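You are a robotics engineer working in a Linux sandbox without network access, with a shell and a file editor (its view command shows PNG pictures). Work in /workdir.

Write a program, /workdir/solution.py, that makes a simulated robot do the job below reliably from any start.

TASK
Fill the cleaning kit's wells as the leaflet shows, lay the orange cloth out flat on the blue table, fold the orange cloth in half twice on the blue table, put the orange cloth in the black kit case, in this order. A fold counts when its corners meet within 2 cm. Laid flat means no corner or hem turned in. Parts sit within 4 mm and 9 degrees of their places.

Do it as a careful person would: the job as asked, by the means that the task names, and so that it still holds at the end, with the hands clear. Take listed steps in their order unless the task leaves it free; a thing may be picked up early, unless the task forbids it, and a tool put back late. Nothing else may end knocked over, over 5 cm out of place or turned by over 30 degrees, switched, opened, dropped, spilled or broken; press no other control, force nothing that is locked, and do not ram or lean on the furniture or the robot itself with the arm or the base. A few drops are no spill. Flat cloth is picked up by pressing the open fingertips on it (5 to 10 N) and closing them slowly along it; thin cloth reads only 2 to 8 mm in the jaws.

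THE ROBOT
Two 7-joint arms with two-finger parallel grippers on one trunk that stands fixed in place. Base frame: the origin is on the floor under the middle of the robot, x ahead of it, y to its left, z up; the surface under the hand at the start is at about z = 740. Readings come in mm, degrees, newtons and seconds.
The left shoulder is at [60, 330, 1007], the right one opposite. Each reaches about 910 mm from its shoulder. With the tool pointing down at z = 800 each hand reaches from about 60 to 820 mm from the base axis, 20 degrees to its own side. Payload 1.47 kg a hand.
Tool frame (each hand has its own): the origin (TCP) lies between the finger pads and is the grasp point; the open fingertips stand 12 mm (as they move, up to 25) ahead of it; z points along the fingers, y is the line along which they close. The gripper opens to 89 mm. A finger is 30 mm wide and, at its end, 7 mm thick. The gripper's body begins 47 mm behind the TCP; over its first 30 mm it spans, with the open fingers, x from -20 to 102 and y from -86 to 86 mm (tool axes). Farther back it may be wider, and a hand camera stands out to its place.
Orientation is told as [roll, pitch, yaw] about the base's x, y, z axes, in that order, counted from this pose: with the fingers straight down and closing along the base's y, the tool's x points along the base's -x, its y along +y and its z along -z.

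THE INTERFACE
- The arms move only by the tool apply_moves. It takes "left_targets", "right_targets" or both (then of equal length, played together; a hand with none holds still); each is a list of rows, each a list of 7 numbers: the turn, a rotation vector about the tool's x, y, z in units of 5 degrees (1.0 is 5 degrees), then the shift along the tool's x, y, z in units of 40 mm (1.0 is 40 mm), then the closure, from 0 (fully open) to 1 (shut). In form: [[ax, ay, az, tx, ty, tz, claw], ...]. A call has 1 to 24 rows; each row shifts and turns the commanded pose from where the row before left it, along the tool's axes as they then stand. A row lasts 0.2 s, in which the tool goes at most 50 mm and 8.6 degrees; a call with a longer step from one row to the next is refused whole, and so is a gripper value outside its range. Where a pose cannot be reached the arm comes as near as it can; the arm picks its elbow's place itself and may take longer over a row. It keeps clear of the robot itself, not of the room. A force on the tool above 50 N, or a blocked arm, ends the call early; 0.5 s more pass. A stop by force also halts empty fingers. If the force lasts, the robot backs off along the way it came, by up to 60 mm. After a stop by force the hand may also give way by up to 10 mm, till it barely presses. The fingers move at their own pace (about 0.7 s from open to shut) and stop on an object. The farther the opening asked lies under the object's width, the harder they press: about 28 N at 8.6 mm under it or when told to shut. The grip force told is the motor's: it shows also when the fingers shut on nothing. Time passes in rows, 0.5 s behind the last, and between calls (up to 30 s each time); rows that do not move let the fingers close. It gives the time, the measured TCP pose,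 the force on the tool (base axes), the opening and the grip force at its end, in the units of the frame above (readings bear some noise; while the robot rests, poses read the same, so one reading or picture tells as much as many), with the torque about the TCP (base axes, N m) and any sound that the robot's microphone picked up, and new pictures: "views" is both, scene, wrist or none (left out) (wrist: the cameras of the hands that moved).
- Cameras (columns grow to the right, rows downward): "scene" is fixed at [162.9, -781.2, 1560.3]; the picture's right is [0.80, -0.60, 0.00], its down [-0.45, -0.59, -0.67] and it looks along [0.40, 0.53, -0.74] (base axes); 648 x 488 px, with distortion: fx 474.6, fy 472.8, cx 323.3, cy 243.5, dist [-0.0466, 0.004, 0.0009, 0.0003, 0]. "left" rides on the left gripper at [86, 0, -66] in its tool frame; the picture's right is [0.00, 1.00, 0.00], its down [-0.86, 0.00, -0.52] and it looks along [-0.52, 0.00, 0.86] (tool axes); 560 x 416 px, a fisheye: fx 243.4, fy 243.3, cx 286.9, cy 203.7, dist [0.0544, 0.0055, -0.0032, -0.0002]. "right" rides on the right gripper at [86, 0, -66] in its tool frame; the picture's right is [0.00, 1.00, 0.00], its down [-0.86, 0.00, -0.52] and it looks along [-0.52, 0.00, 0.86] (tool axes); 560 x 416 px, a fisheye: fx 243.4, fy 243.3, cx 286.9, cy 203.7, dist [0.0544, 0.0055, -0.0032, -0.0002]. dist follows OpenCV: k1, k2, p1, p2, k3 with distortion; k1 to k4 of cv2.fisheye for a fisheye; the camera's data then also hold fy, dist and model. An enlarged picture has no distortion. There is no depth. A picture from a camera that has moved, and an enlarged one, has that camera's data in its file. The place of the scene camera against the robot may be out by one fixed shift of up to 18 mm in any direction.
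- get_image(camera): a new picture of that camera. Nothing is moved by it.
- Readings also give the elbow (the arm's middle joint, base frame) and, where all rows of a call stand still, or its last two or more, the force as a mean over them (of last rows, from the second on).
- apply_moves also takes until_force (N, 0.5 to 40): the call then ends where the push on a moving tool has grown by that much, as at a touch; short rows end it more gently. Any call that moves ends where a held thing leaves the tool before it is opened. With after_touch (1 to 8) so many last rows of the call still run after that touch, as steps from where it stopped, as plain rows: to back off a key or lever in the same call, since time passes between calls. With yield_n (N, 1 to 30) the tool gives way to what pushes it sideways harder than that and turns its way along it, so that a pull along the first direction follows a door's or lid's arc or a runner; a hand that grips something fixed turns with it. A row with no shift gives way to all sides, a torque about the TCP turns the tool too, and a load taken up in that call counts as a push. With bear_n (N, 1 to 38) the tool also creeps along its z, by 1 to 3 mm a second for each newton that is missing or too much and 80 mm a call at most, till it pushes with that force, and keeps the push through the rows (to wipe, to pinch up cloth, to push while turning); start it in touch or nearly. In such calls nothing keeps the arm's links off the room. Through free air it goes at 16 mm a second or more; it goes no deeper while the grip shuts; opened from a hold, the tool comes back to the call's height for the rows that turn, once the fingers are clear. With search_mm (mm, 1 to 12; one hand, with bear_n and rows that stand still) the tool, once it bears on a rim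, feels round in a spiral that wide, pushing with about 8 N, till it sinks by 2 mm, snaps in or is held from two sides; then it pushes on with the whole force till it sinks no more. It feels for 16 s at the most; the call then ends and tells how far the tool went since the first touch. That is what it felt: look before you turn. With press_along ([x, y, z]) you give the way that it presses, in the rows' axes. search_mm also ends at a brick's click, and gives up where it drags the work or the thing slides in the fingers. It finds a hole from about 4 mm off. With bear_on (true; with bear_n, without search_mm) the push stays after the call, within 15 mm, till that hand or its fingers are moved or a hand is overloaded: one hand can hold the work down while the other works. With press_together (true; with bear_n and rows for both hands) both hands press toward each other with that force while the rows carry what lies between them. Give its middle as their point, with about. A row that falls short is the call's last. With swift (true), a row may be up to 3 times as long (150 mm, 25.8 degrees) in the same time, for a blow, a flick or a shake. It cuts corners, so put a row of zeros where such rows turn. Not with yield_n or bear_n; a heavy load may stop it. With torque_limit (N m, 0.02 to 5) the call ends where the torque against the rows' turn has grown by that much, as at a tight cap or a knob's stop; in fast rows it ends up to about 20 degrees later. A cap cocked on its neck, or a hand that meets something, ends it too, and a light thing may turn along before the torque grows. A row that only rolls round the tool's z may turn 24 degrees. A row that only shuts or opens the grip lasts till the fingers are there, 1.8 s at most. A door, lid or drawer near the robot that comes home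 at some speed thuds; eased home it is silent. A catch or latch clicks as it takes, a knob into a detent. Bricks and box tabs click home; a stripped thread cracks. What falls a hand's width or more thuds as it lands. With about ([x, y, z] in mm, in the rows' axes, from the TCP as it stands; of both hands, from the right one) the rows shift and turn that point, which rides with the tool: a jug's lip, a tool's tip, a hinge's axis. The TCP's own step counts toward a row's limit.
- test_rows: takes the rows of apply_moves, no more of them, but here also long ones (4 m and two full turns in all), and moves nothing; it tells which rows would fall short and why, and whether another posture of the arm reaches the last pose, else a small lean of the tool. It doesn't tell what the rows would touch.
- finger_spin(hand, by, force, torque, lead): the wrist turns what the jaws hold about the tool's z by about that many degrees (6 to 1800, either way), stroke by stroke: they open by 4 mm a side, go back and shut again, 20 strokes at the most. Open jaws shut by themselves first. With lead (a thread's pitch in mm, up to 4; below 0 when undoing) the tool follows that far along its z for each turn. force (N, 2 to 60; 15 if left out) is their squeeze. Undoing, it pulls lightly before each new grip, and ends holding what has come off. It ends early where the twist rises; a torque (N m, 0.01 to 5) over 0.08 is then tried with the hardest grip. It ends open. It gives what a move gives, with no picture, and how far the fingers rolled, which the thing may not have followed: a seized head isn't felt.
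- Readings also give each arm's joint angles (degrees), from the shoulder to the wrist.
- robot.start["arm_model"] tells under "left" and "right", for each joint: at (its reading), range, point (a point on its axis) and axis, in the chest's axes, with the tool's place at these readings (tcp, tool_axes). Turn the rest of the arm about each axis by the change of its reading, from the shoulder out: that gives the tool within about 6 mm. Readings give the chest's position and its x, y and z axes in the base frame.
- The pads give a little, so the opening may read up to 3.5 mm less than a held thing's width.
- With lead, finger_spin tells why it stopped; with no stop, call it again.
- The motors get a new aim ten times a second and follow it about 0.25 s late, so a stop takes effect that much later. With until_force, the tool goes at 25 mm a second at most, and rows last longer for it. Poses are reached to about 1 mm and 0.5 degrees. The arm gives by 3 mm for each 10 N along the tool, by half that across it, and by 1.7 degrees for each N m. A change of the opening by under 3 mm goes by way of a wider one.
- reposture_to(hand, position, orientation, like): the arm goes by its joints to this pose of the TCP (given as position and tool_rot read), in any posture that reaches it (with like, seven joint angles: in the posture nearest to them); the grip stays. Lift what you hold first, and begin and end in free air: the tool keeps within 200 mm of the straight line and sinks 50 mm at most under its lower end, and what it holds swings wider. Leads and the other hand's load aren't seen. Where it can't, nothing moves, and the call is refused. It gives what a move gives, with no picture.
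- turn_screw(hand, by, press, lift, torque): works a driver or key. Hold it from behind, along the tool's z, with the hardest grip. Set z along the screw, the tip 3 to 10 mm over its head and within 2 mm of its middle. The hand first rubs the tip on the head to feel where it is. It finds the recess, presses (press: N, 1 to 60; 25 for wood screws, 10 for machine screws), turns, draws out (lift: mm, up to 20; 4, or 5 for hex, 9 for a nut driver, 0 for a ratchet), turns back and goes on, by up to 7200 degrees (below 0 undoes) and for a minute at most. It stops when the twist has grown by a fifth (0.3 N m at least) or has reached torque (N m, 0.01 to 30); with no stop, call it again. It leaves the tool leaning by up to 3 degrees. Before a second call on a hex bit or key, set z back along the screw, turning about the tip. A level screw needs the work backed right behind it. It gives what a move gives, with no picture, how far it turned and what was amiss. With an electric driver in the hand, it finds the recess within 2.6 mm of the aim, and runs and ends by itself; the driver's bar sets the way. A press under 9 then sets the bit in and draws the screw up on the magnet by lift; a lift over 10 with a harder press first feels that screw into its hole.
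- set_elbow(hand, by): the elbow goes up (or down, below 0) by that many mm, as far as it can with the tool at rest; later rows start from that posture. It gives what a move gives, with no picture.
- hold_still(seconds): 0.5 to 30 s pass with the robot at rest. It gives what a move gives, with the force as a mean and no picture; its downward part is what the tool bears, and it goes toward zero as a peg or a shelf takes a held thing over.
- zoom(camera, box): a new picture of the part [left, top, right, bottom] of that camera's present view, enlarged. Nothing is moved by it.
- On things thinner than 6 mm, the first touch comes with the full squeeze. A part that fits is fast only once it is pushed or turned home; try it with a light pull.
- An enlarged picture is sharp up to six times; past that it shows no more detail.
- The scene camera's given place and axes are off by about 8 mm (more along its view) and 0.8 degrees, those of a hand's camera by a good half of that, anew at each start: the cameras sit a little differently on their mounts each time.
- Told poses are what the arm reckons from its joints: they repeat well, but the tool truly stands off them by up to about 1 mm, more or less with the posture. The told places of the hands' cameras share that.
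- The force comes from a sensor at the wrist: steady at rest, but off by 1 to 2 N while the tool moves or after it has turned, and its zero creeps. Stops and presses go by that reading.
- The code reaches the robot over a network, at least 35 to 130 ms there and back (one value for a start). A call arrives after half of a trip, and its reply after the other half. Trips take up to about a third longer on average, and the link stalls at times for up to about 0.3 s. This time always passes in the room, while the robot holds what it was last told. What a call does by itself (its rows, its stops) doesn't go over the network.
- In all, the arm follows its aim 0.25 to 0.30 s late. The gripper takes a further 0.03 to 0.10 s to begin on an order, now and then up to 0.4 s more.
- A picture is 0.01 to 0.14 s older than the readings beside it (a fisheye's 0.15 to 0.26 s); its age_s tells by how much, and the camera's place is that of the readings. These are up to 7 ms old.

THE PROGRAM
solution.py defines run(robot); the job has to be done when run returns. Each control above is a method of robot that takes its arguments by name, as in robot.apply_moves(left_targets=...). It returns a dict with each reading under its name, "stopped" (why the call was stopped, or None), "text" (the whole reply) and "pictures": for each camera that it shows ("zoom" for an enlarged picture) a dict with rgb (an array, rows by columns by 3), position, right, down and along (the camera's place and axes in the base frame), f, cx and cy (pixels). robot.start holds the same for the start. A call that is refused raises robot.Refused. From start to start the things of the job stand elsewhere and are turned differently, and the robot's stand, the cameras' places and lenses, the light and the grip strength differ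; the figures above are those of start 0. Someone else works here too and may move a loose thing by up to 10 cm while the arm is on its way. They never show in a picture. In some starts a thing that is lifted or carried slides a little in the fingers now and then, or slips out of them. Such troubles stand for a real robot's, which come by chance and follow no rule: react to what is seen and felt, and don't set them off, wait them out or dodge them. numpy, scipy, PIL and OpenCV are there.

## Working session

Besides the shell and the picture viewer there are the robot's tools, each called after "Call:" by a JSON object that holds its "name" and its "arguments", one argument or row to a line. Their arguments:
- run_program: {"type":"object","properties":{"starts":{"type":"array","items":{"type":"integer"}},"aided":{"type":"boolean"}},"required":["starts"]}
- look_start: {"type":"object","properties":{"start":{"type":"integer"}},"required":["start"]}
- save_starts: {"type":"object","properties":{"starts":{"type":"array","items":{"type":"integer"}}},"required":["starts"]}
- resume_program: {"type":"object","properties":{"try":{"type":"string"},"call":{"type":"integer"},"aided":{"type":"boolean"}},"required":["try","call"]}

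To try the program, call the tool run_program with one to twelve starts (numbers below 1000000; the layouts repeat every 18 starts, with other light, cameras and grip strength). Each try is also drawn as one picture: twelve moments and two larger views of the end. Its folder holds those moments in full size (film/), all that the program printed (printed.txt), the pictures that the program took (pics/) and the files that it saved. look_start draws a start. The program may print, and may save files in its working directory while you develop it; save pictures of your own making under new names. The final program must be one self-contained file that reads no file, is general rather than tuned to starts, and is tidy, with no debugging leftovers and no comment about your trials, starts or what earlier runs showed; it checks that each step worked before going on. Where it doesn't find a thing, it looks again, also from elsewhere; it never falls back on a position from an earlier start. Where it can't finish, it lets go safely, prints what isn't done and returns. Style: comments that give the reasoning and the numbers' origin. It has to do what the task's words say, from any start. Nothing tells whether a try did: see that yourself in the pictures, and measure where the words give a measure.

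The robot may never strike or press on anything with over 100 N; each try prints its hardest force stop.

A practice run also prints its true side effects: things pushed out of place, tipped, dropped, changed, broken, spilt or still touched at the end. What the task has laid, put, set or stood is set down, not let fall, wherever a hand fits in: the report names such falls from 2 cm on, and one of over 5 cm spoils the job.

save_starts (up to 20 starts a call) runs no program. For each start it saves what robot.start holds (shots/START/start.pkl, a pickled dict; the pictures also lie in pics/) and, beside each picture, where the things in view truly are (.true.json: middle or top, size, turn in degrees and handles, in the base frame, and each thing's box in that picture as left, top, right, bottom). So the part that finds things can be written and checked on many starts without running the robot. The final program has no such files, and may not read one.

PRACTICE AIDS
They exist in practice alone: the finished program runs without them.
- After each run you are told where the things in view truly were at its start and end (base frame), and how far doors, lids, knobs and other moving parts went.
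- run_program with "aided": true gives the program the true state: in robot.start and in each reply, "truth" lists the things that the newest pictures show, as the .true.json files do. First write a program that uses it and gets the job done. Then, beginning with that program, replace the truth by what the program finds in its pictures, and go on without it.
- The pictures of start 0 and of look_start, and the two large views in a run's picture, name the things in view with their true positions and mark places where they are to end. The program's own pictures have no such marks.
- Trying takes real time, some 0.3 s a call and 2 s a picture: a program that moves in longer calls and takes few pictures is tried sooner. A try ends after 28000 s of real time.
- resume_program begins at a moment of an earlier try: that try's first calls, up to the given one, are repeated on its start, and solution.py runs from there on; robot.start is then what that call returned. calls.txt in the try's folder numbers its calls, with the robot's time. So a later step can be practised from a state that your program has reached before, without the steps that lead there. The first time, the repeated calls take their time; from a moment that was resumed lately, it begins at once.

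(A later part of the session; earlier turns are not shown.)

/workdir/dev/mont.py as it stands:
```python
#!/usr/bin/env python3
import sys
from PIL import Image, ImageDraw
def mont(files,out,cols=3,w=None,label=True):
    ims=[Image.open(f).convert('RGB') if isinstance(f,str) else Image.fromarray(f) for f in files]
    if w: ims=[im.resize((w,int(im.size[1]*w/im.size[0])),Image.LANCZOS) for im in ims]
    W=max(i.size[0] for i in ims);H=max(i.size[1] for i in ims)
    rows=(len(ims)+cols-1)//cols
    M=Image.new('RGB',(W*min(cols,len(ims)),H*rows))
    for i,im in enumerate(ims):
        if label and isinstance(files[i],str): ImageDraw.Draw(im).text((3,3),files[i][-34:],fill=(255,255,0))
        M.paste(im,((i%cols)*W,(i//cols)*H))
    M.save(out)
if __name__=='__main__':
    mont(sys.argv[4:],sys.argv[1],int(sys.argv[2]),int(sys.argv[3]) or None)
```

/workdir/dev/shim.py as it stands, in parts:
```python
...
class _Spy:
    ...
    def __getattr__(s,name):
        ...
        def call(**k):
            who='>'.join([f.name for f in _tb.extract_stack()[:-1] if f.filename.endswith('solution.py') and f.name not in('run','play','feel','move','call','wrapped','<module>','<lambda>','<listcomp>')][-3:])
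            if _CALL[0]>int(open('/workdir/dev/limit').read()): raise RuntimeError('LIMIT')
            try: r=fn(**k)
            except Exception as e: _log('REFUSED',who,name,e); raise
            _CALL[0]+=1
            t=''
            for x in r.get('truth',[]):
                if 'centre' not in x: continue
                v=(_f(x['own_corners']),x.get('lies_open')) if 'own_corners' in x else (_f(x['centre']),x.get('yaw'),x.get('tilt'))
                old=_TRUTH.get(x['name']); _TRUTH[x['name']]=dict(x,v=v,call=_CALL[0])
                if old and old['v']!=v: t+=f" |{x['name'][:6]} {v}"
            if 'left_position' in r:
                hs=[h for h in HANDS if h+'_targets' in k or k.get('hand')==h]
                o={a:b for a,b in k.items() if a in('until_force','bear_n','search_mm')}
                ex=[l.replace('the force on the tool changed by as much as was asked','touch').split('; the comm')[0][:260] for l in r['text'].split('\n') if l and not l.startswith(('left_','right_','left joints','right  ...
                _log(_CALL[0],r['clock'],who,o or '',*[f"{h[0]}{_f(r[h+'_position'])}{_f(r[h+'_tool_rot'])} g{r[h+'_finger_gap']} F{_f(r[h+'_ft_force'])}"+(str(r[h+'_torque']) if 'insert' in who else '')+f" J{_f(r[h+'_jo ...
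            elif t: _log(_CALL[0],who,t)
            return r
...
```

Call:
{"name": "run_program", "arguments": {
  "starts": [0,1,3,5,6,8,9,10,11,14,16,17],
  "aided": true
}}

```text
start 0: the program ran to its end; ended at 619 s after 280 calls; force stops 0; side effects: none; picture: runs/045_start0/film.png
truly, at the start (base frame, mm): solvent bottle middle [653.0, -310.0, 784.0], turned 165.0 degrees; swab tube middle [674.0, -152.0, 781.0], turned 86.0 degrees; reel cleaner middle [671.0, -207.0, 776.0], turned -148.0 degrees; orange cloth middle [622.0, 219.0, 757.0], its own corners [[572.0, 295.0, 746.0], [615.0, 216.0, 741.0], [558.0, 186.0, 757.0], [682.0, 321.0, 741.0]], 26% lying open; blue table top [680.0, 50.0, 740.0], turned -90.0 degrees; black kit case top [490.0, -204.0, 744.0], turned -90.0 degrees; black kit case middle [490.0, -240.0, 755.0], turned -90.0 degrees
truly, at the end (base frame, mm): solvent bottle middle [551.0, -343.0, 787.0], turned -166.0 degrees; swab tube middle [493.0, -342.0, 785.0], turned 177.0 degrees; reel cleaner middle [431.0, -343.0, 780.0], turned -90.0 degrees; orange cloth middle [490.0, -207.0, 755.0], its own corners [[431.0, -133.0, 748.0], [429.0, -137.0, 750.0], [439.0, -122.0, 745.0], [442.0, -122.0, 747.0]], 24% lying open; blue table top [680.0, 50.0, 740.0], turned -90.0 degrees; black kit case top [490.0, -204.0, 744.0], turned -90.0 degrees; black kit case middle [490.0, -240.0, 755.0], turned -90.0 degrees

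start 1: the program ran to its end; ended at 522 s after 240 calls; force stops 0; side effects: none; picture: runs/045_start1/film.png
truly, at the start (base frame, mm): solvent bottle middle [537.0, -41.0, 784.0], turned 46.0 degrees; swab tube middle [670.0, -228.0, 781.0], turned -96.0 degrees; reel cleaner middle [629.0, -166.0, 776.0], turned -54.0 degrees; orange cloth middle [458.0, 291.0, 760.0], its own corners [[374.0, 351.0, 745.0], [448.0, 292.0, 741.0], [411.0, 231.0, 757.0], [523.0, 401.0, 741.0]], 26% lying open; blue table top [630.0, 50.0, 740.0], turned -90.0 degrees; black kit case top [440.0, -204.0, 744.0], turned -90.0 degrees
truly, at the end (base frame, mm): solvent bottle middle [501.0, -343.0, 787.0], turned 46.0 degrees; swab tube middle [443.0, -342.0, 785.0], turned -20.0 degrees; reel cleaner middle [380.0, -342.0, 780.0], turned -91.0 degrees; orange cloth middle [430.0, -206.0, 755.0], its own corners [[387.0, -125.0, 745.0], [384.0, -132.0, 749.0], [393.0, -127.0, 750.0], [390.0, -127.0, 748.0]], 21% lying open; blue table top [630.0, 50.0, 740.0], turned -90.0 degrees; black kit case top [440.0, -204.0, 744.0], turned -90.0 degrees; black kit case middle [440.0, -240.0, 755.0], turned -90.0 degrees

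start 3: the program ran to its end; ended at 765 s after 335 calls; force stops 0; side effects: none; picture: runs/045_start3/film.png
truly, at the start (base frame, mm): solvent bottle middle [631.0, -355.0, 784.0], turned 75.0 degrees; swab tube middle [706.0, -317.0, 781.0], turned -6.0 degrees; reel cleaner middle [725.0, -165.0, 776.0], turned 62.0 degrees; orange cloth middle [508.0, 220.0, 761.0], its own corners [[413.0, 243.0, 752.0], [482.0, 205.0, 743.0], [539.0, 124.0, 784.0], [545.0, 347.0, 741.0]], 28% lying open; blue table top [680.0, 0.0, 740.0], turned -90.0 degrees; black kit case top [490.0, -254.0, 744.0], turned -90.0 degrees
truly, at the end (base frame, mm): solvent bottle middle [553.0, -391.0, 787.0], turned 76.0 degrees; swab tube middle [492.0, -391.0, 785.0], turned 54.0 degrees; reel cleaner middle [429.0, -392.0, 780.0], turned -90.0 degrees; orange cloth middle [500.0, -260.0, 757.0], its own corners [[448.0, -177.0, 745.0], [439.0, -192.0, 747.0], [435.0, -193.0, 745.0], [459.0, -175.0, 747.0]], 23% lying open; blue table top [680.0, 0.0, 740.0], turned -90.0 degrees; black kit case top [490.0, -254.0, 744.0], turned -90.0 degrees; black kit case middle [490.0, -290.0, 755.0], turned -90.0 degrees

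start 5: the program ran to its end; ended at 585 s after 262 calls; force stops 0; side effects: none; picture: runs/045_start5/film.png
truly, at the start (base frame, mm): solvent bottle middle [693.0, -269.0, 784.0], turned -67.0 degrees; swab tube middle [524.0, -36.0, 781.0], turned 71.0 degrees; reel cleaner middle [626.0, -447.0, 776.0], turned 17.0 degrees; orange cloth middle [603.0, 328.0, 761.0], its own corners [[553.0, 406.0, 751.0], [573.0, 321.0, 742.0], [526.0, 288.0, 741.0], [687.0, 381.0, 741.0]], 22% lying open; blue table top [680.0, 50.0, 740.0], turned -90.0 degrees; black kit case top [490.0, -204.0, 744.0], turned -90.0 degrees
truly, at the end (base frame, mm): solvent bottle middle [553.0, -343.0, 787.0], turned -112.0 degrees; swab tube middle [493.0, -341.0, 785.0], turned 71.0 degrees; reel cleaner middle [430.0, -342.0, 780.0], turned -90.0 degrees; orange cloth middle [496.0, -203.0, 752.0], its own corners [[443.0, -123.0, 746.0], [433.0, -126.0, 746.0], [425.0, -138.0, 753.0], [428.0, -139.0, 746.0]], 25% lying open; blue table top [680.0, 50.0, 740.0], turned -90.0 degrees; black kit case top [490.0, -204.0, 744.0], turned -90.0 degrees; black kit case middle [490.0, -240.0, 755.0], turned -90.0 degrees

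start 6: the program ran to its end; ended at 575 s after 259 calls; force stops 0; side effects: none; picture: runs/045_start6/film.png
truly, at the start (base frame, mm): solvent bottle middle [772.0, -178.0, 784.0], turned -80.0 degrees; swab tube middle [632.0, -241.0, 781.0], turned -50.0 degrees; reel cleaner middle [650.0, -147.0, 776.0], turned -125.0 degrees; orange cloth middle [637.0, 254.0, 761.0], its own corners [[560.0, 306.0, 745.0], [633.0, 255.0, 741.0], [591.0, 197.0, 751.0], [675.0, 352.0, 741.0]], 26% lying open; blue table top [680.0, 50.0, 740.0], turned -90.0 degrees; black kit case top [490.0, -204.0, 744.0], turned -90.0 degrees
truly, at the end (base frame, mm): solvent bottle middle [551.0, -341.0, 787.0], turned 173.0 degrees; swab tube middle [493.0, -341.0, 785.0], turned -64.0 degrees; reel cleaner middle [429.0, -341.0, 780.0], turned 90.0 degrees; orange cloth middle [493.0, -207.0, 755.0], its own corners [[445.0, -121.0, 745.0], [447.0, -128.0, 750.0], [442.0, -127.0, 747.0], [447.0, -121.0, 747.0]], 23% lying open; blue table top [680.0, 50.0, 740.0], turned -90.0 degrees; black kit case top [490.0, -204.0, 744.0], turned -90.0 degrees; black kit case middle [490.0, -240.0, 755.0], turned -90.0 degrees

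start 8: the program ran to its end; ended at 655 s after 287 calls; force stops 0; side effects: none; picture: runs/045_start8/film.png
truly, at the start (base frame, mm): solvent bottle middle [619.0, -145.0, 784.0], turned -22.0 degrees; swab tube middle [497.0, 12.0, 781.0], turned 122.0 degrees; reel cleaner middle [627.0, -321.0, 776.0], turned -85.0 degrees; orange cloth middle [477.0, 284.0, 760.0], its own corners [[394.0, 337.0, 751.0], [457.0, 282.0, 741.0], [451.0, 176.0, 742.0], [566.0, 378.0, 741.0]], 30% lying open; blue table top [580.0, 50.0, 740.0], turned -90.0 degrees; black kit case top [390.0, -204.0, 744.0], turned -90.0 degrees; black kit case middle [390.0, -240.0, 755.0], turned -90.0 degrees; leaflet middle [783.0, -254.0, 873.0], turned -94.0 degrees
truly, at the end (base frame, mm): solvent bottle middle [451.0, -343.0, 787.0], turned 69.0 degrees; swab tube middle [391.0, -341.0, 785.0], turned 122.0 degrees; reel cleaner middle [330.0, -342.0, 780.0], turned -89.0 degrees; orange cloth middle [391.0, -208.0, 755.0], its own corners [[335.0, -131.0, 747.0], [331.0, -131.0, 751.0], [343.0, -125.0, 749.0], [365.0, -125.0, 747.0]], 24% lying open; blue table top [580.0, 50.0, 740.0], turned -90.0 degrees; black kit case top [390.0, -204.0, 744.0], turned -90.0 degrees; black kit case middle [390.0, -240.0, 755.0], turned -90.0 degrees; leaflet middle [783.0, -254.0, 873.0], turned -94.0 degrees

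start 9: the program ran to its end; ended at 630 s after 286 calls; force stops 0; side effects: none; picture: runs/045_start9/film.png
truly, at the start (base frame, mm): solvent bottle middle [554.0, -192.0, 784.0], turned -25.0 degrees; swab tube middle [607.0, -64.0, 781.0], turned 113.0 degrees; reel cleaner middle [578.0, 102.0, 776.0], turned 12.0 degrees; orange cloth middle [485.0, 337.0, 759.0], its own corners [[421.0, 406.0, 751.0], [480.0, 346.0, 741.0], [425.0, 300.0, 745.0], [563.0, 425.0, 741.0]], 27% lying open; blue table top [580.0, 150.0, 740.0], turned -90.0 degrees; black kit case top [390.0, -104.0, 744.0], turned -90.0 degrees
truly, at the end (base frame, mm): solvent bottle middle [453.0, -242.0, 787.0], turned -70.0 degrees; swab tube middle [391.0, -242.0, 785.0], turned 38.0 degrees; reel cleaner middle [330.0, -243.0, 780.0], turned -90.0 degrees; orange cloth middle [393.0, -104.0, 753.0], its own corners [[337.0, -21.0, 745.0], [329.0, -33.0, 749.0], [330.0, -30.0, 747.0], [342.0, -18.0, 747.0]], 25% lying open; blue table top [580.0, 150.0, 740.0], turned -90.0 degrees; black kit case top [390.0, -104.0, 744.0], turned -90.0 degrees; black kit case middle [390.0, -140.0, 755.0], turned -90.0 degrees

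start 10: the program ran to its end; ended at 380 s after 224 calls; force stops 0; side effects: none; picture: runs/045_start10/film.png
truly, at the start (base frame, mm): solvent bottle middle [618.0, -240.0, 784.0], turned 92.0 degrees; swab tube middle [561.0, -54.0, 781.0], turned 76.0 degrees; reel cleaner middle [547.0, -149.0, 776.0], turned -161.0 degrees; orange cloth middle [464.0, 319.0, 763.0], its own corners [[417.0, 395.0, 748.0], [450.0, 317.0, 741.0], [405.0, 286.0, 741.0], [548.0, 385.0, 741.0]], 24% lying open; blue table top [580.0, 150.0, 740.0], turned -90.0 degrees; black kit case top [390.0, -104.0, 744.0], turned -90.0 degrees
truly, at the end (base frame, mm): solvent bottle middle [452.0, -243.0, 787.0], turned 139.0 degrees; swab tube middle [392.0, -242.0, 785.0], turned 47.0 degrees; reel cleaner middle [603.0, -93.0, 754.0], turned 105.0 degrees; orange cloth middle [464.0, 319.0, 763.0], its own corners [[417.0, 395.0, 748.0], [450.0, 317.0, 741.0], [405.0, 286.0, 741.0], [548.0, 385.0, 741.0]], 24% lying open; blue table top [580.0, 150.0, 740.0], turned -90.0 degrees; black kit case top [390.0, -103.0, 744.0], turned -90.0 degrees; black kit case middle [390.0, -140.0, 755.0], turned -90.0 degrees

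start 11: the program ran to its end; ended at 571 s after 260 calls; force stops 0; side effects: none; picture: runs/045_start11/film.png
truly, at the start (base frame, mm): solvent bottle middle [543.0, 54.0, 784.0], turned -87.0 degrees; swab tube middle [616.0, 94.0, 781.0], turned -34.0 degrees; reel cleaner middle [638.0, -83.0, 776.0], turned -155.0 degrees; orange cloth middle [465.0, 390.0, 759.0], its own corners [[398.0, 460.0, 741.0], [461.0, 399.0, 741.0], [403.0, 354.0, 751.0], [546.0, 485.0, 741.0]], 26% lying open; blue table top [580.0, 150.0, 740.0], turned -90.0 degrees; black kit case top [407.0, -246.0, 744.0], turned 1.0 degrees; black kit case middle [444.0, -245.0, 755.0], turned 1.0 degrees
truly, at the end (base frame, mm): solvent bottle middle [545.0, -181.0, 787.0], turned -82.0 degrees; swab tube middle [547.0, -240.0, 785.0], turned -64.0 degrees; reel cleaner middle [548.0, -303.0, 780.0], turned -179.0 degrees; orange cloth middle [406.0, -241.0, 753.0], its own corners [[361.0, -165.0, 745.0], [349.0, -172.0, 747.0], [349.0, -170.0, 745.0], [366.0, -163.0, 748.0]], 24% lying open; blue table top [580.0, 150.0, 740.0], turned -90.0 degrees; black kit case top [408.0, -246.0, 744.0], turned 1.0 degrees; black kit case middle [444.0, -245.0, 755.0], turned 1.0 degrees

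start 14: the program ran to its end; ended at 1072 s after 461 calls; force stops 0; side effects: none; picture: runs/045_start14/film.png
truly, at the start (base frame, mm): solvent bottle middle [670.0, -225.0, 784.0], turned 81.0 degrees; swab tube middle [745.0, -282.0, 781.0], turned 89.0 degrees; reel cleaner middle [709.0, -60.0, 776.0], turned 85.0 degrees; orange cloth middle [613.0, 298.0, 757.0], its own corners [[538.0, 363.0, 743.0], [600.0, 293.0, 741.0], [645.0, 152.0, 741.0], [683.0, 409.0, 741.0]], 36% lying open; blue table top [680.0, 50.0, 740.0], turned -90.0 degrees; black kit case top [490.0, -204.0, 744.0], turned -90.0 degrees
truly, at the end (base frame, mm): solvent bottle middle [552.0, -341.0, 787.0], turned 81.0 degrees; swab tube middle [491.0, -341.0, 785.0], turned 179.0 degrees; reel cleaner middle [430.0, -343.0, 780.0], turned -90.0 degrees; orange cloth middle [539.0, 279.0, 745.0], its own corners [[611.0, 212.0, 750.0], [602.0, 200.0, 745.0], [605.0, 204.0, 745.0], [608.0, 215.0, 744.0]], 26% lying open; blue table top [680.0, 50.0, 740.0], turned -90.0 degrees; black kit case top [489.0, -204.0, 744.0], turned -90.0 degrees; black kit case middle [489.0, -240.0, 755.0], turned -90.0 degrees

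start 16: the program ran to its end; ended at 650 s after 292 calls; force stops 0; side effects: none; picture: runs/045_start16/film.png
truly, at the start (base frame, mm): solvent bottle middle [683.0, -159.0, 784.0], turned 16.0 degrees; swab tube middle [627.0, -227.0, 781.0], turned 78.0 degrees; reel cleaner middle [620.0, -50.0, 776.0], turned 174.0 degrees; orange cloth middle [487.0, 211.0, 762.0], its own corners [[408.0, 274.0, 751.0], [480.0, 207.0, 741.0], [445.0, 175.0, 771.0], [528.0, 314.0, 741.0]], 27% lying open; blue table top [630.0, 0.0, 740.0], turned -90.0 degrees; black kit case top [440.0, -254.0, 744.0], turned -90.0 degrees; black kit case middle [440.0, -290.0, 755.0], turned -90.0 degrees; leaflet middle [850.0, -186.0, 873.0], turned -93.0 degrees
truly, at the end (base frame, mm): solvent bottle middle [502.0, -392.0, 787.0], turned 97.0 degrees; swab tube middle [443.0, -391.0, 785.0], turned 78.0 degrees; reel cleaner middle [380.0, -392.0, 780.0], turned 91.0 degrees; orange cloth middle [443.0, -252.0, 752.0], its own corners [[380.0, -177.0, 751.0], [381.0, -172.0, 745.0], [385.0, -172.0, 747.0], [389.0, -173.0, 748.0]], 25% lying open; blue table top [630.0, 0.0, 740.0], turned -90.0 degrees; black kit case top [440.0, -254.0, 744.0], turned -90.0 degrees; black kit case middle [440.0, -290.0, 755.0], turned -90.0 degrees

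start 17: the program ran to its end; ended at 830 s after 353 calls; force stops 0; side effects: none; picture: runs/045_start17/film.png
truly, at the start (base frame, mm): solvent bottle middle [636.0, -43.0, 784.0], turned 52.0 degrees; swab tube middle [583.0, -204.0, 781.0], turned 61.0 degrees; reel cleaner middle [641.0, -145.0, 776.0], turned -114.0 degrees; orange cloth middle [522.0, 184.0, 758.0], its own corners [[458.0, 257.0, 741.0], [483.0, 198.0, 741.0], [522.0, 52.0, 741.0], [607.0, 278.0, 741.0]], 34% lying open; blue table top [630.0, 0.0, 740.0], turned -90.0 degrees; black kit case top [440.0, -254.0, 744.0], turned -90.0 degrees; black kit case middle [440.0, -290.0, 755.0], turned -90.0 degrees; leaflet middle [791.0, -152.0, 873.0], turned -94.0 degrees
truly, at the end (base frame, mm): solvent bottle middle [503.0, -392.0, 787.0], turned -23.0 degrees; swab tube middle [442.0, -392.0, 785.0], turned 16.0 degrees; reel cleaner middle [380.0, -392.0, 780.0], turned 89.0 degrees; orange cloth middle [445.0, -261.0, 759.0], its own corners [[383.0, -185.0, 752.0], [386.0, -187.0, 751.0], [404.0, -176.0, 747.0], [394.0, -180.0, 745.0]], 23% lying open; blue table top [630.0, 0.0, 740.0], turned -90.0 degrees; black kit case top [440.0, -254.0, 744.0], turned -90.0 degrees; black kit case middle [440.0, -290.0, 755.0], turned -90.0 degrees
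```

```bash
cd /workdir; dev/S 045; dev/W2 stow '045/*'
```

```text
045/0 619s one@99: 0.55 | hem@115: 0.79 | slide@143: 0.76 | hem@154: 1.00 l0,1,4,-1 z1,1,4,2 | once@177: s297,148,299,149 0-1(-1,-1,2) 3-2(-1,-1,1) | again@209: s155,149,151,147 0(0,2,2) 3(9,11,4) 2(7,9,5) MAX 15 | stow@248: s139,147,146,149 3(3,0,2) 0(-8,-11,3) 1(-10,-15,5) MAX 20 | <all done>
045/1 522s one@99: 0.65 | hem@115: 1.01 l2,1,5,1 z1,4,1,3 | once@139: s301,148,299,150 0-3(-2,-5,-1) 1-2(5,-1,-2) | again@169: s151,150,152,148 2(2,4,2) 3(-2,6,4) 0(0,6,5) MAX 8 | stow@208: s147,109,143,158 3(3,-2,3) 1(-3,-7,4) 2(6,-2,5) MAX 10 | <all done>
045/3 765s one@96: 0.45 | one@112: 0.69 | hem@130: 0.88 l4,23,9,3 z1,15,1,1 | slide@153: 0.73 | hem@166: 0.95 l0,9,5,0 z1,1,3,1 | smooth@189: 0.95 l1,6,6,1 z1,1,3,1 | hem@201: 0.99 l4,3,2,0 z1,12,1,1 | once@224: s300,148,295,146 0-3(10,8,-2) 1-2(-10,6,2) | again@263: s154,142,152,150 2(-17,-25,1) 0(-6,-11,2) 1(-10,-18,2) MAX 30 | stow@303: s146,151,135,138 2(-13,-16,0) 1(-9,-15,2) 3(11,2,2) MAX 30 | <all done>
045/5 584s one@98: 0.45 | hem@114: 0.80 | hem@137: 1.00 l3,3,2,0 z2,2,1,1 | once@161: s301,146,302,152 0-1(-8,-4,1) 3-2(-1,-5,4) | again@190: s150,149,151,154 2(-10,-13,0) 3(-14,-12,2) 1(-4,-6,3) MAX 19 | stow@230: s142,159,159,131 1(-10,-3,0) 3(-15,-16,0) 2(-18,-15,7) MAX 24 | <all done>
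045/6 574s one@97: 0.62 | slide@113: 0.62 | hem@125: 1.01 l0,2,5,1 z2,3,1,1 | once@149: s299,147,301,150 0-3(-2,-2,-2) 1-2(-7,2,-4) | again@179: s151,150,151,149 2(-4,-7,3) 3(0,-5,3) 0(-2,-4,5) MAX 9 | stow@226: s142,141,143,146 2(-3,-6,2) 3(2,0,2) 1(2,-7,5) MAX 9 | <all done>
045/8 655s one@99: 0.56 | hem@115: 0.71 | slide@148: 0.65 | hem@160: 0.98 l0,2,1,1 z3,1,4,2 | <park>straighten>reposture reposture_to it found no way there; nothing moved> | once@184: s299,146,295,148 0-1(-4,-4,2) 3-2(-11,-4,-1) | again@214: s152,149,148,144 0(-5,1,2) 2(-4,10,3) 3(3,27,5) MAX 28 | stow@254: s143,144,142,150 3(30,6,0) 2(8,6,2) 1(-4,0,4) MAX 35 | <all done>
045/9 630s one@97: 0.51 | <r3 (left hand): SLIP> | hem@113: 0.55 | draw_back@131: 0.62 | slide@142: 0.72 | hem@154: 1.02 l2,3,6,-2 z1,3,1,1 | <views>straighten>reposture reposture_to it found no way there; nothing moved> | once@179: s303,151,302,150 0-3(2,3,-2) 1-2(-1,1,-4) | again@210: s159,147,151,151 3(10,9,1) 0(6,6,3) 2(0,-1,3) MAX 14 | stow@251: s136,155,161,139 2(-7,-9,2) 3(5,3,2) 1(-8,-12,4) MAX 20 | <all done>
045/10 380s <reel cleaner: r1 (right hand): SLIP> | <reel cleaner: r5 (right hand): the force on the tool changed by as much as was asked> | <reel cleaner: r5 (right hand): the force on the tool changed by as much as was asked> | <reel cleaner: r4 (right hand): the force on the tool changed by as much as was asked> | <reel cleaner: r5 (right hand): the force on the tool changed by as much as was asked> | <reel cleaner: r5 (right hand): the force on the tool changed by as much as was asked> | <reel cleaner: r5 (right hand): the force on the tool changed by as much as was asked> | <reel cleaner: r5 (right hand): the force on the tool changed by as much as was asked> | <reel cleaner: r5 (right hand): the force on the tool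 changed by as much as was asked> | <reel cleaner: r5 (right hand): the force on the tool changed by as much as was asked> | <giving up: not in its well: reel cleaner> | <not done: filling the kit's wells; laying the cloth flat; folding the cloth; putting the cloth in the case>
045/11 570s <reel cleaner: r5 (right hand): SLIP> | one@113: 0.70 | hem@129: 1.00 l1,0,6,1 z1,4,1,1 | once@156: s297,151,298,147 0-3(4,0,-2) 1-2(2,2,-7) | again@188: s154,149,151,145 3(2,15,2) 0(-1,9,3) 2(-1,1,3) MAX 15 | stow@228: s149,140,142,148 2(-12,-5,0) 1(-12,-7,2) 3(5,2,3) MAX 19 | <all done>
045/14 1072s <r3 (left hand): SLIP> | slide@98: 0.34 | hem@116: 1.00 l1,10,1,1 z1,1,3,1 | smooth@139: 1.00 l3,7,1,2 z1,1,3,1 | once@151: s305,149,299,149 0-3(20,6,0) 1-2(-5,2,12) | again@181: s163,152,149,145 0(14,13,4) 3(20,29,5) 1(4,5,12) MAX 36 | stow@219: s141,151,188,136 3(49,-61,0) 0(15,5,3) 2(-6,-10,8) MAX 78 | <the cloth does not lie folded in the tray> | stow@219: s145,160,189,148 3(49,-61,0) 0(15,5,3) 2(-6,-10,8) MAX 78 | fetch@262: 0.20 | one@283: 0.27 | one@300: 0.54 | one@316: 0.45 | hem@333: 0.72 | slide@360: 0.70 | hem@372: 1.00 l4,3,8,3 z2,13,1,1 | once@395: s299,148,299,150 0-3(3,-5,-10) 1-2(5,-3,0) | again@426: s153,146,152,152 1(-6,-15,1) 2(-3,-11,1) 0(3,-3,6) MAX 16 | !!LIMIT
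045/16 650s one@97: 0.51 | slide@113: 0.52 | hem@126: 0.86 | slide@154: 0.71 | hem@165: 1.00 l1,4,3,-2 z1,1,5,1 | once@189: s299,149,299,150 0-3(6,-2,-2) 1-2(-1,-3,-1) | again@219: s149,146,152,150 3(3,7,2) 2(0,4,5) 1(0,3,7) MAX 8 | stow@260: s146,154,151,139 2(4,0,2) 3(8,-1,3) 0(-1,-5,6) MAX 10 | <all done>
045/17 830s one@98: 0.50 | slide@114: 0.52 | slide@127: 0.51 | one@140: 0.57 | hem@156: 0.80 | hem@182: 0.67 | hem@210: 0.99 l2,10,2,2 z6,12,1,1 | smooth@234: 0.99 l3,8,2,2 z6,12,1,1 | once@246: s299,149,299,145 0-1(2,2,-1) 3-2(5,4,-5) | again@278: s156,148,149,148 1(-4,-2,1) 2(5,13,5) 3(0,10,10) MAX 18 | stow@319: s143,150,145,138 2(10,4,2) 1(-8,-7,6) 0(-11,-5,7) MAX 23 | <all done>
045/0 sl:16 sl:16 ca:18 ca:16 ca:16 ca:17 ca:16 wi:19 wi:20 end [[3, 0, 2], [-8, -11, 3], [-10, -15, 5]]
045/1 sl:9 sl:8 ca:8 ca:8 ca:7 ca:9 ca:9 wi:9 wi:10 end [[3, -2, 3], [-3, -7, 4], [6, -2, 5]]
045/11 sl:17 sl:17 ca:21 ca:21 ca:20 ca:21 ca:21 wi:21 wi:19 end [[-12, -5, 0], [-12, -7, 2], [5, 2, 3]]
045/14 sl:35 sl:35 ca:264 ca:283 ca:274 ca:92 ca:76 wi:75 wi:78 end [[49, -61, 0], [15, 5, 3], [-6, -10, 8]]
045/16 sl:14 sl:14 ca:11 ca:9 ca:8 ca:9 ca:9 wi:12 wi:10 end [[4, 0, 2], [8, -1, 3], [-1, -5, 6]]
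045/17 sl:18 sl:19 ca:21 ca:21 ca:21 ca:22 ca:22 wi:24 wi:23 end [[10, 4, 2], [-8, -7, 6], [-11, -5, 7]]
045/3 sl:31 sl:31 ca:29 ca:30 ca:29 ca:29 ca:29 wi:41 wi:30 end [[-13, -16, 0], [-9, -15, 2], [11, 2, 2]]
045/5 sl:19 sl:19 ca:24 ca:22 ca:21 ca:21 ca:22 wi:27 wi:24 end [[-10, -3, 0], [-15, -16, 0], [-18, -15, 7]]
045/6 sl:9 sl:9 ca:7 ca:8 ca:9 ca:7 ca:7 wi:5 wi:9 end [[-3, -6, 2], [2, 0, 2], [2, -7, 5]]
045/8 sl:29 sl:30 ca:31 ca:31 ca:30 ca:34 ca:33 wi:35 wi:35 end [[30, 6, 0], [8, 6, 2], [-4, 0, 4]]
045/9 sl:16 sl:16 ca:20 ca:19 ca:19 ca:19 ca:19 wi:20 wi:20 end [[-7, -9, 2], [5, 3, 2], [-8, -12, 4]]
```

```bash
cd /workdir; sed -i "s/'<lambda>',/'<lambda>','go',/" dev/shim.py; sed -i 's/>take>go />x>take /' runs/045*/log.txt; cat dev/F; dev/F fold_again 045; dev/F fold_once 045
```

```text
#!/usr/bin/env python3
# per fold: errors of the seen quad against the true corners, and where the top half landed
import sys,glob,re,pickle; sys.path.insert(0,'/workdir/dev')
from sol import *
from multiprocessing import Pool
def one(d):
    L=open(d+'/log.txt').read().split('\n'); out=[]; on=0; call=0
    for i,l in enumerate(L):
        w=l.split()
        if w and w[0].isdigit(): call=int(w[0])
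        if l.startswith('EDGE'): edge=float(w[1])
        if l.startswith('STEP') and w[1]!='slide': on=w[1]==sys.argv[1]; start=end=None; rel=0
        H=[eval(x) for x in re.findall(r' [lr](\[.*?\])\[',l)]
        if on and len(H)==2 and '>take' in w[2]: start=np.array(H); pre=last
        if on and len(H)==2 and w[2].endswith('carry'):
            end=np.array(H); m=re.search(r'\|orange \((\[.*?\])',l); held=np.reshape(eval(m.group(1)),(4,3)) if m else None
        if on and w[2:] and 'withdraw' in w[2]: rel=1
        if l.startswith('SHAPE'):
            last=min((f for f in glob.glob(d+'/my/*shape.pkl') if int(f.split('/')[-1][:3])>=call)); K=np.reshape(eval(l.split(' K ')[1]),(4,3))
            if on and rel and start is not None:
                pics,c,half,t=pickle.load(open(pre,'rb')); q=Shape(pics,Grid(c,half)).quad(); K0=np.array(t['own_corners'],float); on=0
                e0=round((edge-30)/50)*50+30; s=f'{d[14:].replace("_start","/"):7s} e{edge-e0:+.0f}'
                for h,(n,f) in enumerate(((1,0),(2,3))):
                    if sys.argv[1]!='fold_once' and h: break
                    a,b=norm(K0[:,:2]-q[n]).argmin(),norm(K0[:,:2]-q[f]).argmin()
                    s+=' | far%+3.0f,%+3.0f z%2d L%3.0f d%+3.0f sym%+3.0f held%+3.0f land%+3.0f off%+3.0f,%+3.0f'%(*(q[f]-K0[b,:2]),K0[b,2]-740,norm(q[f]-q[n]),start[h,0]-(q[f,0]-299),end[h,0]-(2*q[f,0]-299-start[h,0]),held[a,0]-end[h,0],K[a,0]-end[h,0],*(K[a]-K[b])[:2])
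                out.append(s)
    return out
ds=sorted(sum([glob.glob(f'/workdir/runs/{g}*') for g in sys.argv[2:]],[]),key=lambda d:(d[14:17],int(d.split('start')[-1])))
for o in Pool(6).map(one,ds):
    for s in o: print(s)
045/0   e-1 | far -2,+150 z 3 L302 d +3 sym -5 held +0 land+10 off +9, +9
045/1   e+1 | far -5,+146 z 6 L299 d +5 sym -4 held +9 land+11 off -2, +2
045/3   e+2 | far-12,+140 z10 L295 d +3 sym-14 held+25 land+36 off+10,+18
045/5   e+4 | far +0,+145 z 5 L301 d +3 sym -6 held+11 land+14 off+14,+12
045/6   e-0 | far -1,+142 z 2 L302 d +2 sym -7 held +5 land +8 off -2, -4
045/8   e+2 | far -4,+147 z 3 L295 d+11 sym -6 held+15 land+24 off +8,+26
045/9   e-0 | far -1,+150 z 2 L301 d +3 sym -6 held +5 land+15 off+10, +9
045/11  e+2 | far +1,+150 z11 L299 d +7 sym -6 held +0 land+16 off +3,+14
045/14  e-1 | far -8,+143 z13 L298 d -3 sym-15 held+24 land+27 off+16,+24
045/14  e-0 | far -2,+145 z10 L299 d +4 sym -5 held +1 land +7 off +3,+11
045/16  e-1 | far -2,+144 z 3 L301 d +4 sym -5 held +4 land +8 off -3, -4
045/17  e+0 | far +1,+144 z 4 L298 d +4 sym -5 held +4 land+13 off +9,+15
045/0   e-1 | far -1, +1 z 1 L296 d +3 sym -6 held -7 land +4 off -1, -1 | far -1, +1 z 4 L299 d +0 sym -6 held-11 land +5 off -1, -1
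045/1   e+0 | far +0, +1 z 4 L300 d -0 sym -7 held-15 land +3 off -5, +1 | far +0, -1 z 1 L301 d -2 sym -6 held-13 land +6 off +2, +5
045/3   e+3 | far +1, +0 z12 L298 d +3 sym -5 held-12 land +5 off+10, -6 | far -3, +0 z 1 L293 d +5 sym -7 held-10 land +4 off-10, -8
045/5   e+3 | far +3, +0 z 1 L296 d +2 sym -7 held -7 land +7 off -1, -5 | far -2, -2 z 2 L299 d +4 sym -5 held-14 land +6 off -8, -4
045/6   e-0 | far +1, +0 z 3 L299 d +2 sym -6 held-15 land +7 off +7, -2 | far +3, -1 z 2 L301 d -1 sym -5 held-10 land +5 off +2, +2
045/8   e+3 | far -4, -1 z 1 L291 d +6 sym -6 held -7 land+11 off -4, -4 | far -2, +1 z 4 L298 d +3 sym -6 held-14 land +3 off-11, -4
045/9   e+0 | far +1, +4 z 3 L300 d -1 sym -6 held -8 land +0 off +1, -1 | far +0, -2 z 1 L300 d -1 sym -5 held-11 land +2 off -2, -3
045/11  e+1 | far -1, +1 z 4 L298 d +3 sym -7 held -7 land +8 off -2, -2 | far -2, +1 z 1 L297 d +2 sym -6 held-16 land +6 off -4, +0
045/14  e-0 | far +2, +0 z 3 L292 d +1 sym -6 held -8 land -2 off -5, +2 | far +3, -2 z 1 L301 d +1 sym -4 held-16 land +6 off+20, +6
045/14  e-1 | far +4, +4 z13 L299 d -0 sym -7 held-15 land +2 off -5, +3 | far +4, -4 z 1 L300 d +2 sym -6 held-11 land +4 off -3, +5
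045/16  e-1 | far +2, -1 z 1 L297 d -1 sym -7 held-10 land +1 off -6, +2 | far +1, -1 z 1 L299 d +0 sym -6 held -9 land +6 off +1, +3
045/17  e+0 | far +1, +1 z 6 L296 d +2 sym -6 held-14 land -1 off -2, -2 | far -2, -2 z 1 L298 d +5 sym -6 held -5 land +8 off -5, -4
```

```bash
cd /workdir && python3 dev/mont.py pics/a.png 4 380 runs/045_start3/my/{224,263,296}_shape.jpg runs/045_start5/my/223_shape.jpg runs/045_start8/my/{214,247}_shape.jpg runs/045_start14/my/{181,212}_shape.jpg || ls runs/045_start{3,5,8,14}/my/*.jpg | tr '\n' ' '
```

```text
runs/045_start14/my/098_shape.jpg runs/045_start14/my/116_shape.jpg runs/045_start14/my/139_shape.jpg runs/045_start14/my/151_shape.jpg runs/045_start14/my/163_shape.jpg runs/045_start14/my/181_shape.jpg runs/045_start14/my/192_shape.jpg runs/045_start14/my/212_shape.jpg runs/045_start14/my/232_shape.jpg runs/045_start14/my/252_shape.jpg runs/045_start14/my/262_shape.jpg runs/045_start14/my/283_shape.jpg runs/045_start14/my/300_shape.jpg runs/045_start14/my/316_shape.jpg runs/045_start14/my/333_shape.jpg runs/045_start14/my/360_shape.jpg runs/045_start14/my/372_shape.jpg runs/045_start14/my/395_shape.jpg runs/045_start14/my/407_shape.jpg runs/045_start14/my/426_shape.jpg runs/045_start14/my/437_shape.jpg runs/045_start14/my/458_shape.jpg runs/045_start3/my/096_shape.jpg runs/045_start3/my/112_shape.jpg runs/045_start3/my/130_shape.jpg runs/045_start3/my/153_shape.jpg runs/045_start3/my/166_shape.jpg runs/045_start3/my/189_shape.jpg runs/045_start3/my/201_shape.jpg runs/045_start3/my/224_shape.jpg runs/045_start3/my/242_shape.jpg runs/045_start3/my/263_shape.jpg runs/045_start3/my/275_shape.jpg runs/045_start3/my/295_shape.jpg runs/045_start3/my/315_shape.jpg runs/045_start3/my/334_shape.jpg runs/045_start5/my/098_shape.jpg runs/045_start5/my/114_shape.jpg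 runs/045_start5/my/137_shape.jpg runs/045_start5/my/161_shape.jpg runs/045_start5/my/173_shape.jpg runs/045_start5/my/190_shape.jpg runs/045_start5/my/201_shape.jpg runs/045_start5/my/222_shape.jpg runs/045_start5/my/242_shape.jpg runs/045_start5/my/261_shape.jpg runs/045_start8/my/099_shape.jpg runs/045_start8/my/115_shape.jpg runs/045_start8/my/148_shape.jpg runs/045_start8/my/160_shape.jpg runs/045_start8/my/184_shape.jpg runs/045_start8/my/196_shape.jpg runs/045_start8/my/214_shape.jpg runs/045_start8/my/225_shape.jpg runs/045_start8/my/246_shape.jpg runs/045_start8/my/266_shape.jpg runs/045_start8/my/285_shape.jpg Traceback (most recent call last):
  File "/workdir/dev/mont.py", line 15, in <module>
    mont(sys.argv[4:],sys.argv[1],int(sys.argv[2]),int(sys.argv[3]) or None)
    ~~~~^^^^^^^^^^^^^^^^^^^^^^^^^^^^^^^^^^^^^^^^^^^^^^^^^^^^^^^^^^^^^^^^^^^^
  File "/workdir/dev/mont.py", line 5, in mont
    ims=[Image.open(f).convert('RGB') if isinstance(f,str) else Image.fromarray(f) for f in files]
         ~~~~~~~~~~^^^
    fp = builtins.open(filename, "rb")
FileNotFoundError: [Errno 2] No such file or directory: 'runs/045_start3/my/296_shape.jpg'
```

View /workdir/pics/a.png

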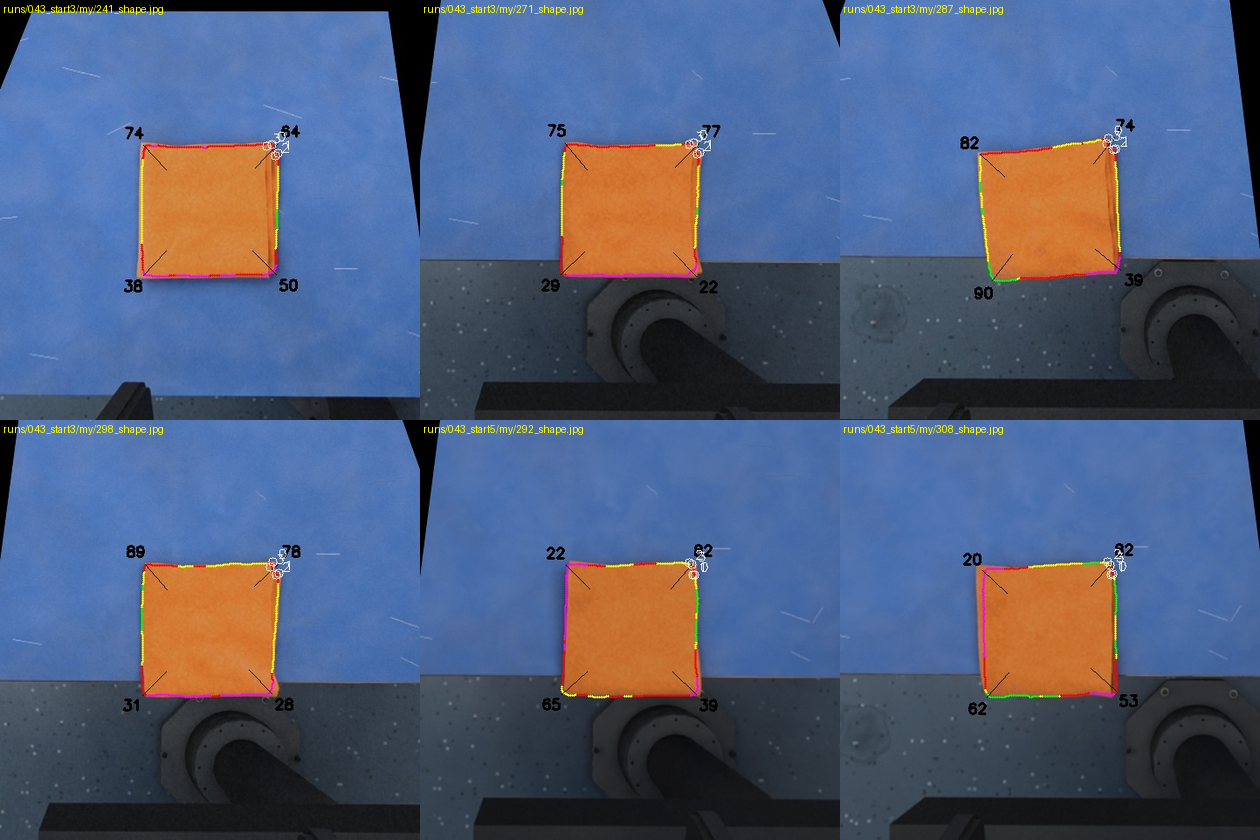

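```bash
cd /workdir && python3 dev/mont.py pics/a.png 4 380 runs/045_start3/my/{242,263,275,295}_shape.jpg runs/045_start14/my/{163,181}_shape.jpg runs/045_start8/my/{225,246}_shape.jpg; dev/T 045/8 226 240 200 | sed -E 's/\]\[[^]]*\]/]/g'; dev/T 045/5 202 216 200| sed -E 's/\]\[[^]]*\]/]/g'
```

```text
226 reposture r[245,130,950] g39.6 
227 travel l[205,402,821] g87.2 r[206,261,820] g88.8 
228 take l[213,354,771] g87.2 ([506,274,743,511,271,741,217,254,737,213,265,738],0.51)
229 take l[214,393,761] g4.0 F[0,-1,2] ([503,272,743,508,270,741,213,261,734,208,278,734],0.5)
230 grip l[214,393,760] g4.0 F[0,0,2] 
231 take r[212,307,770] g88.8 ([503,272,743,508,270,741,212,265,751,206,278,741],0.5)
232 take r[213,269,760] g2.8 F[0,2,0] ([503,272,743,508,270,741,215,267,763,207,279,753],0.5)
233 grip r[213,269,760] g2.8 F[0,3,0] 
234 take l[214,392,760] g4.0 F[0,-2,1] r[214,270,760] g2.8 ([503,272,743,508,270,741,215,268,763,207,279,752],0.5)
235 carry l[417,405,845] g3.2 F[1,-2,0] r[426,281,845] g2.8 ([501,272,743,506,270,741,425,279,846,428,294,842],0.29)
236 carry l[485,408,771] g3.6 F[0,-2,0] r[497,288,772] g3.2 ([501,272,743,506,270,741,498,290,773,500,299,763],0.26)
237 withdraw l[484,396,783] g39.6 r[498,299,783] g40.4 ([501,272,743,506,270,741,499,287,770,505,301,761],0.26)
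238 withdraw l[485,437,863] g39.2 r[497,259,863] g40.4 ([501,271,743,506,270,741,502,280,744,509,297,746],0.27)
239 travel r[402,-380,1020] g40.4 
202 reposture r[345,80,950] g40.0 
203 travel l[304,352,821] g87.6 F[-2,-1,-3] r[305,210,821] g88.4 
204 take l[314,304,771] g87.6 F[-1,-1,-3] 
205 take l[312,344,761] g2.7 F[-3,-2,0] ([308,222,732,312,214,734,606,217,741,601,218,745],0.52)
206 grip l[312,344,760] g2.7 F[-3,-1,0] ([308,222,733,311,215,735,606,217,741,601,218,745],0.52)
207 take r[314,256,772] g88.4 ([305,223,746,311,217,750,606,217,741,601,218,745],0.52)
208 take r[312,218,761] g3.2 F[-1,3,2] ([306,224,755,311,221,758,604,217,741,599,218,745],0.5)
209 grip r[312,218,761] g3.2 F[-1,3,2] 
210 take l[313,342,760] g2.7 F[-3,-2,-1] r[312,219,760] g3.2 F[-1,2,3] ([306,225,755,311,221,757,603,216,741,598,217,745],0.5)
211 carry l[529,350,845] g2.7 F[0,-3,-3] r[533,226,843] g2.7 F[0,3,0] ([536,235,842,534,231,843,603,217,741,599,218,745],0.29)
212 carry l[601,351,770] g2.7 F[1,-4,-2] r[608,230,770] g3.2 F[0,3,0] ([612,236,764,611,234,767,604,217,741,599,218,746],0.25)
213 withdraw l[601,340,782] g39.6 F[0,0,-2] r[610,240,782] g39.6 ([614,235,761,609,230,766,605,218,741,600,219,745],0.27)
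214 withdraw l[601,381,862] g39.6 F[0,0,-2] r[609,201,861] g39.6 ([615,231,741,611,225,744,605,218,741,601,219,743],0.27)
215 travel r[402,-381,1020] g39.6 
```

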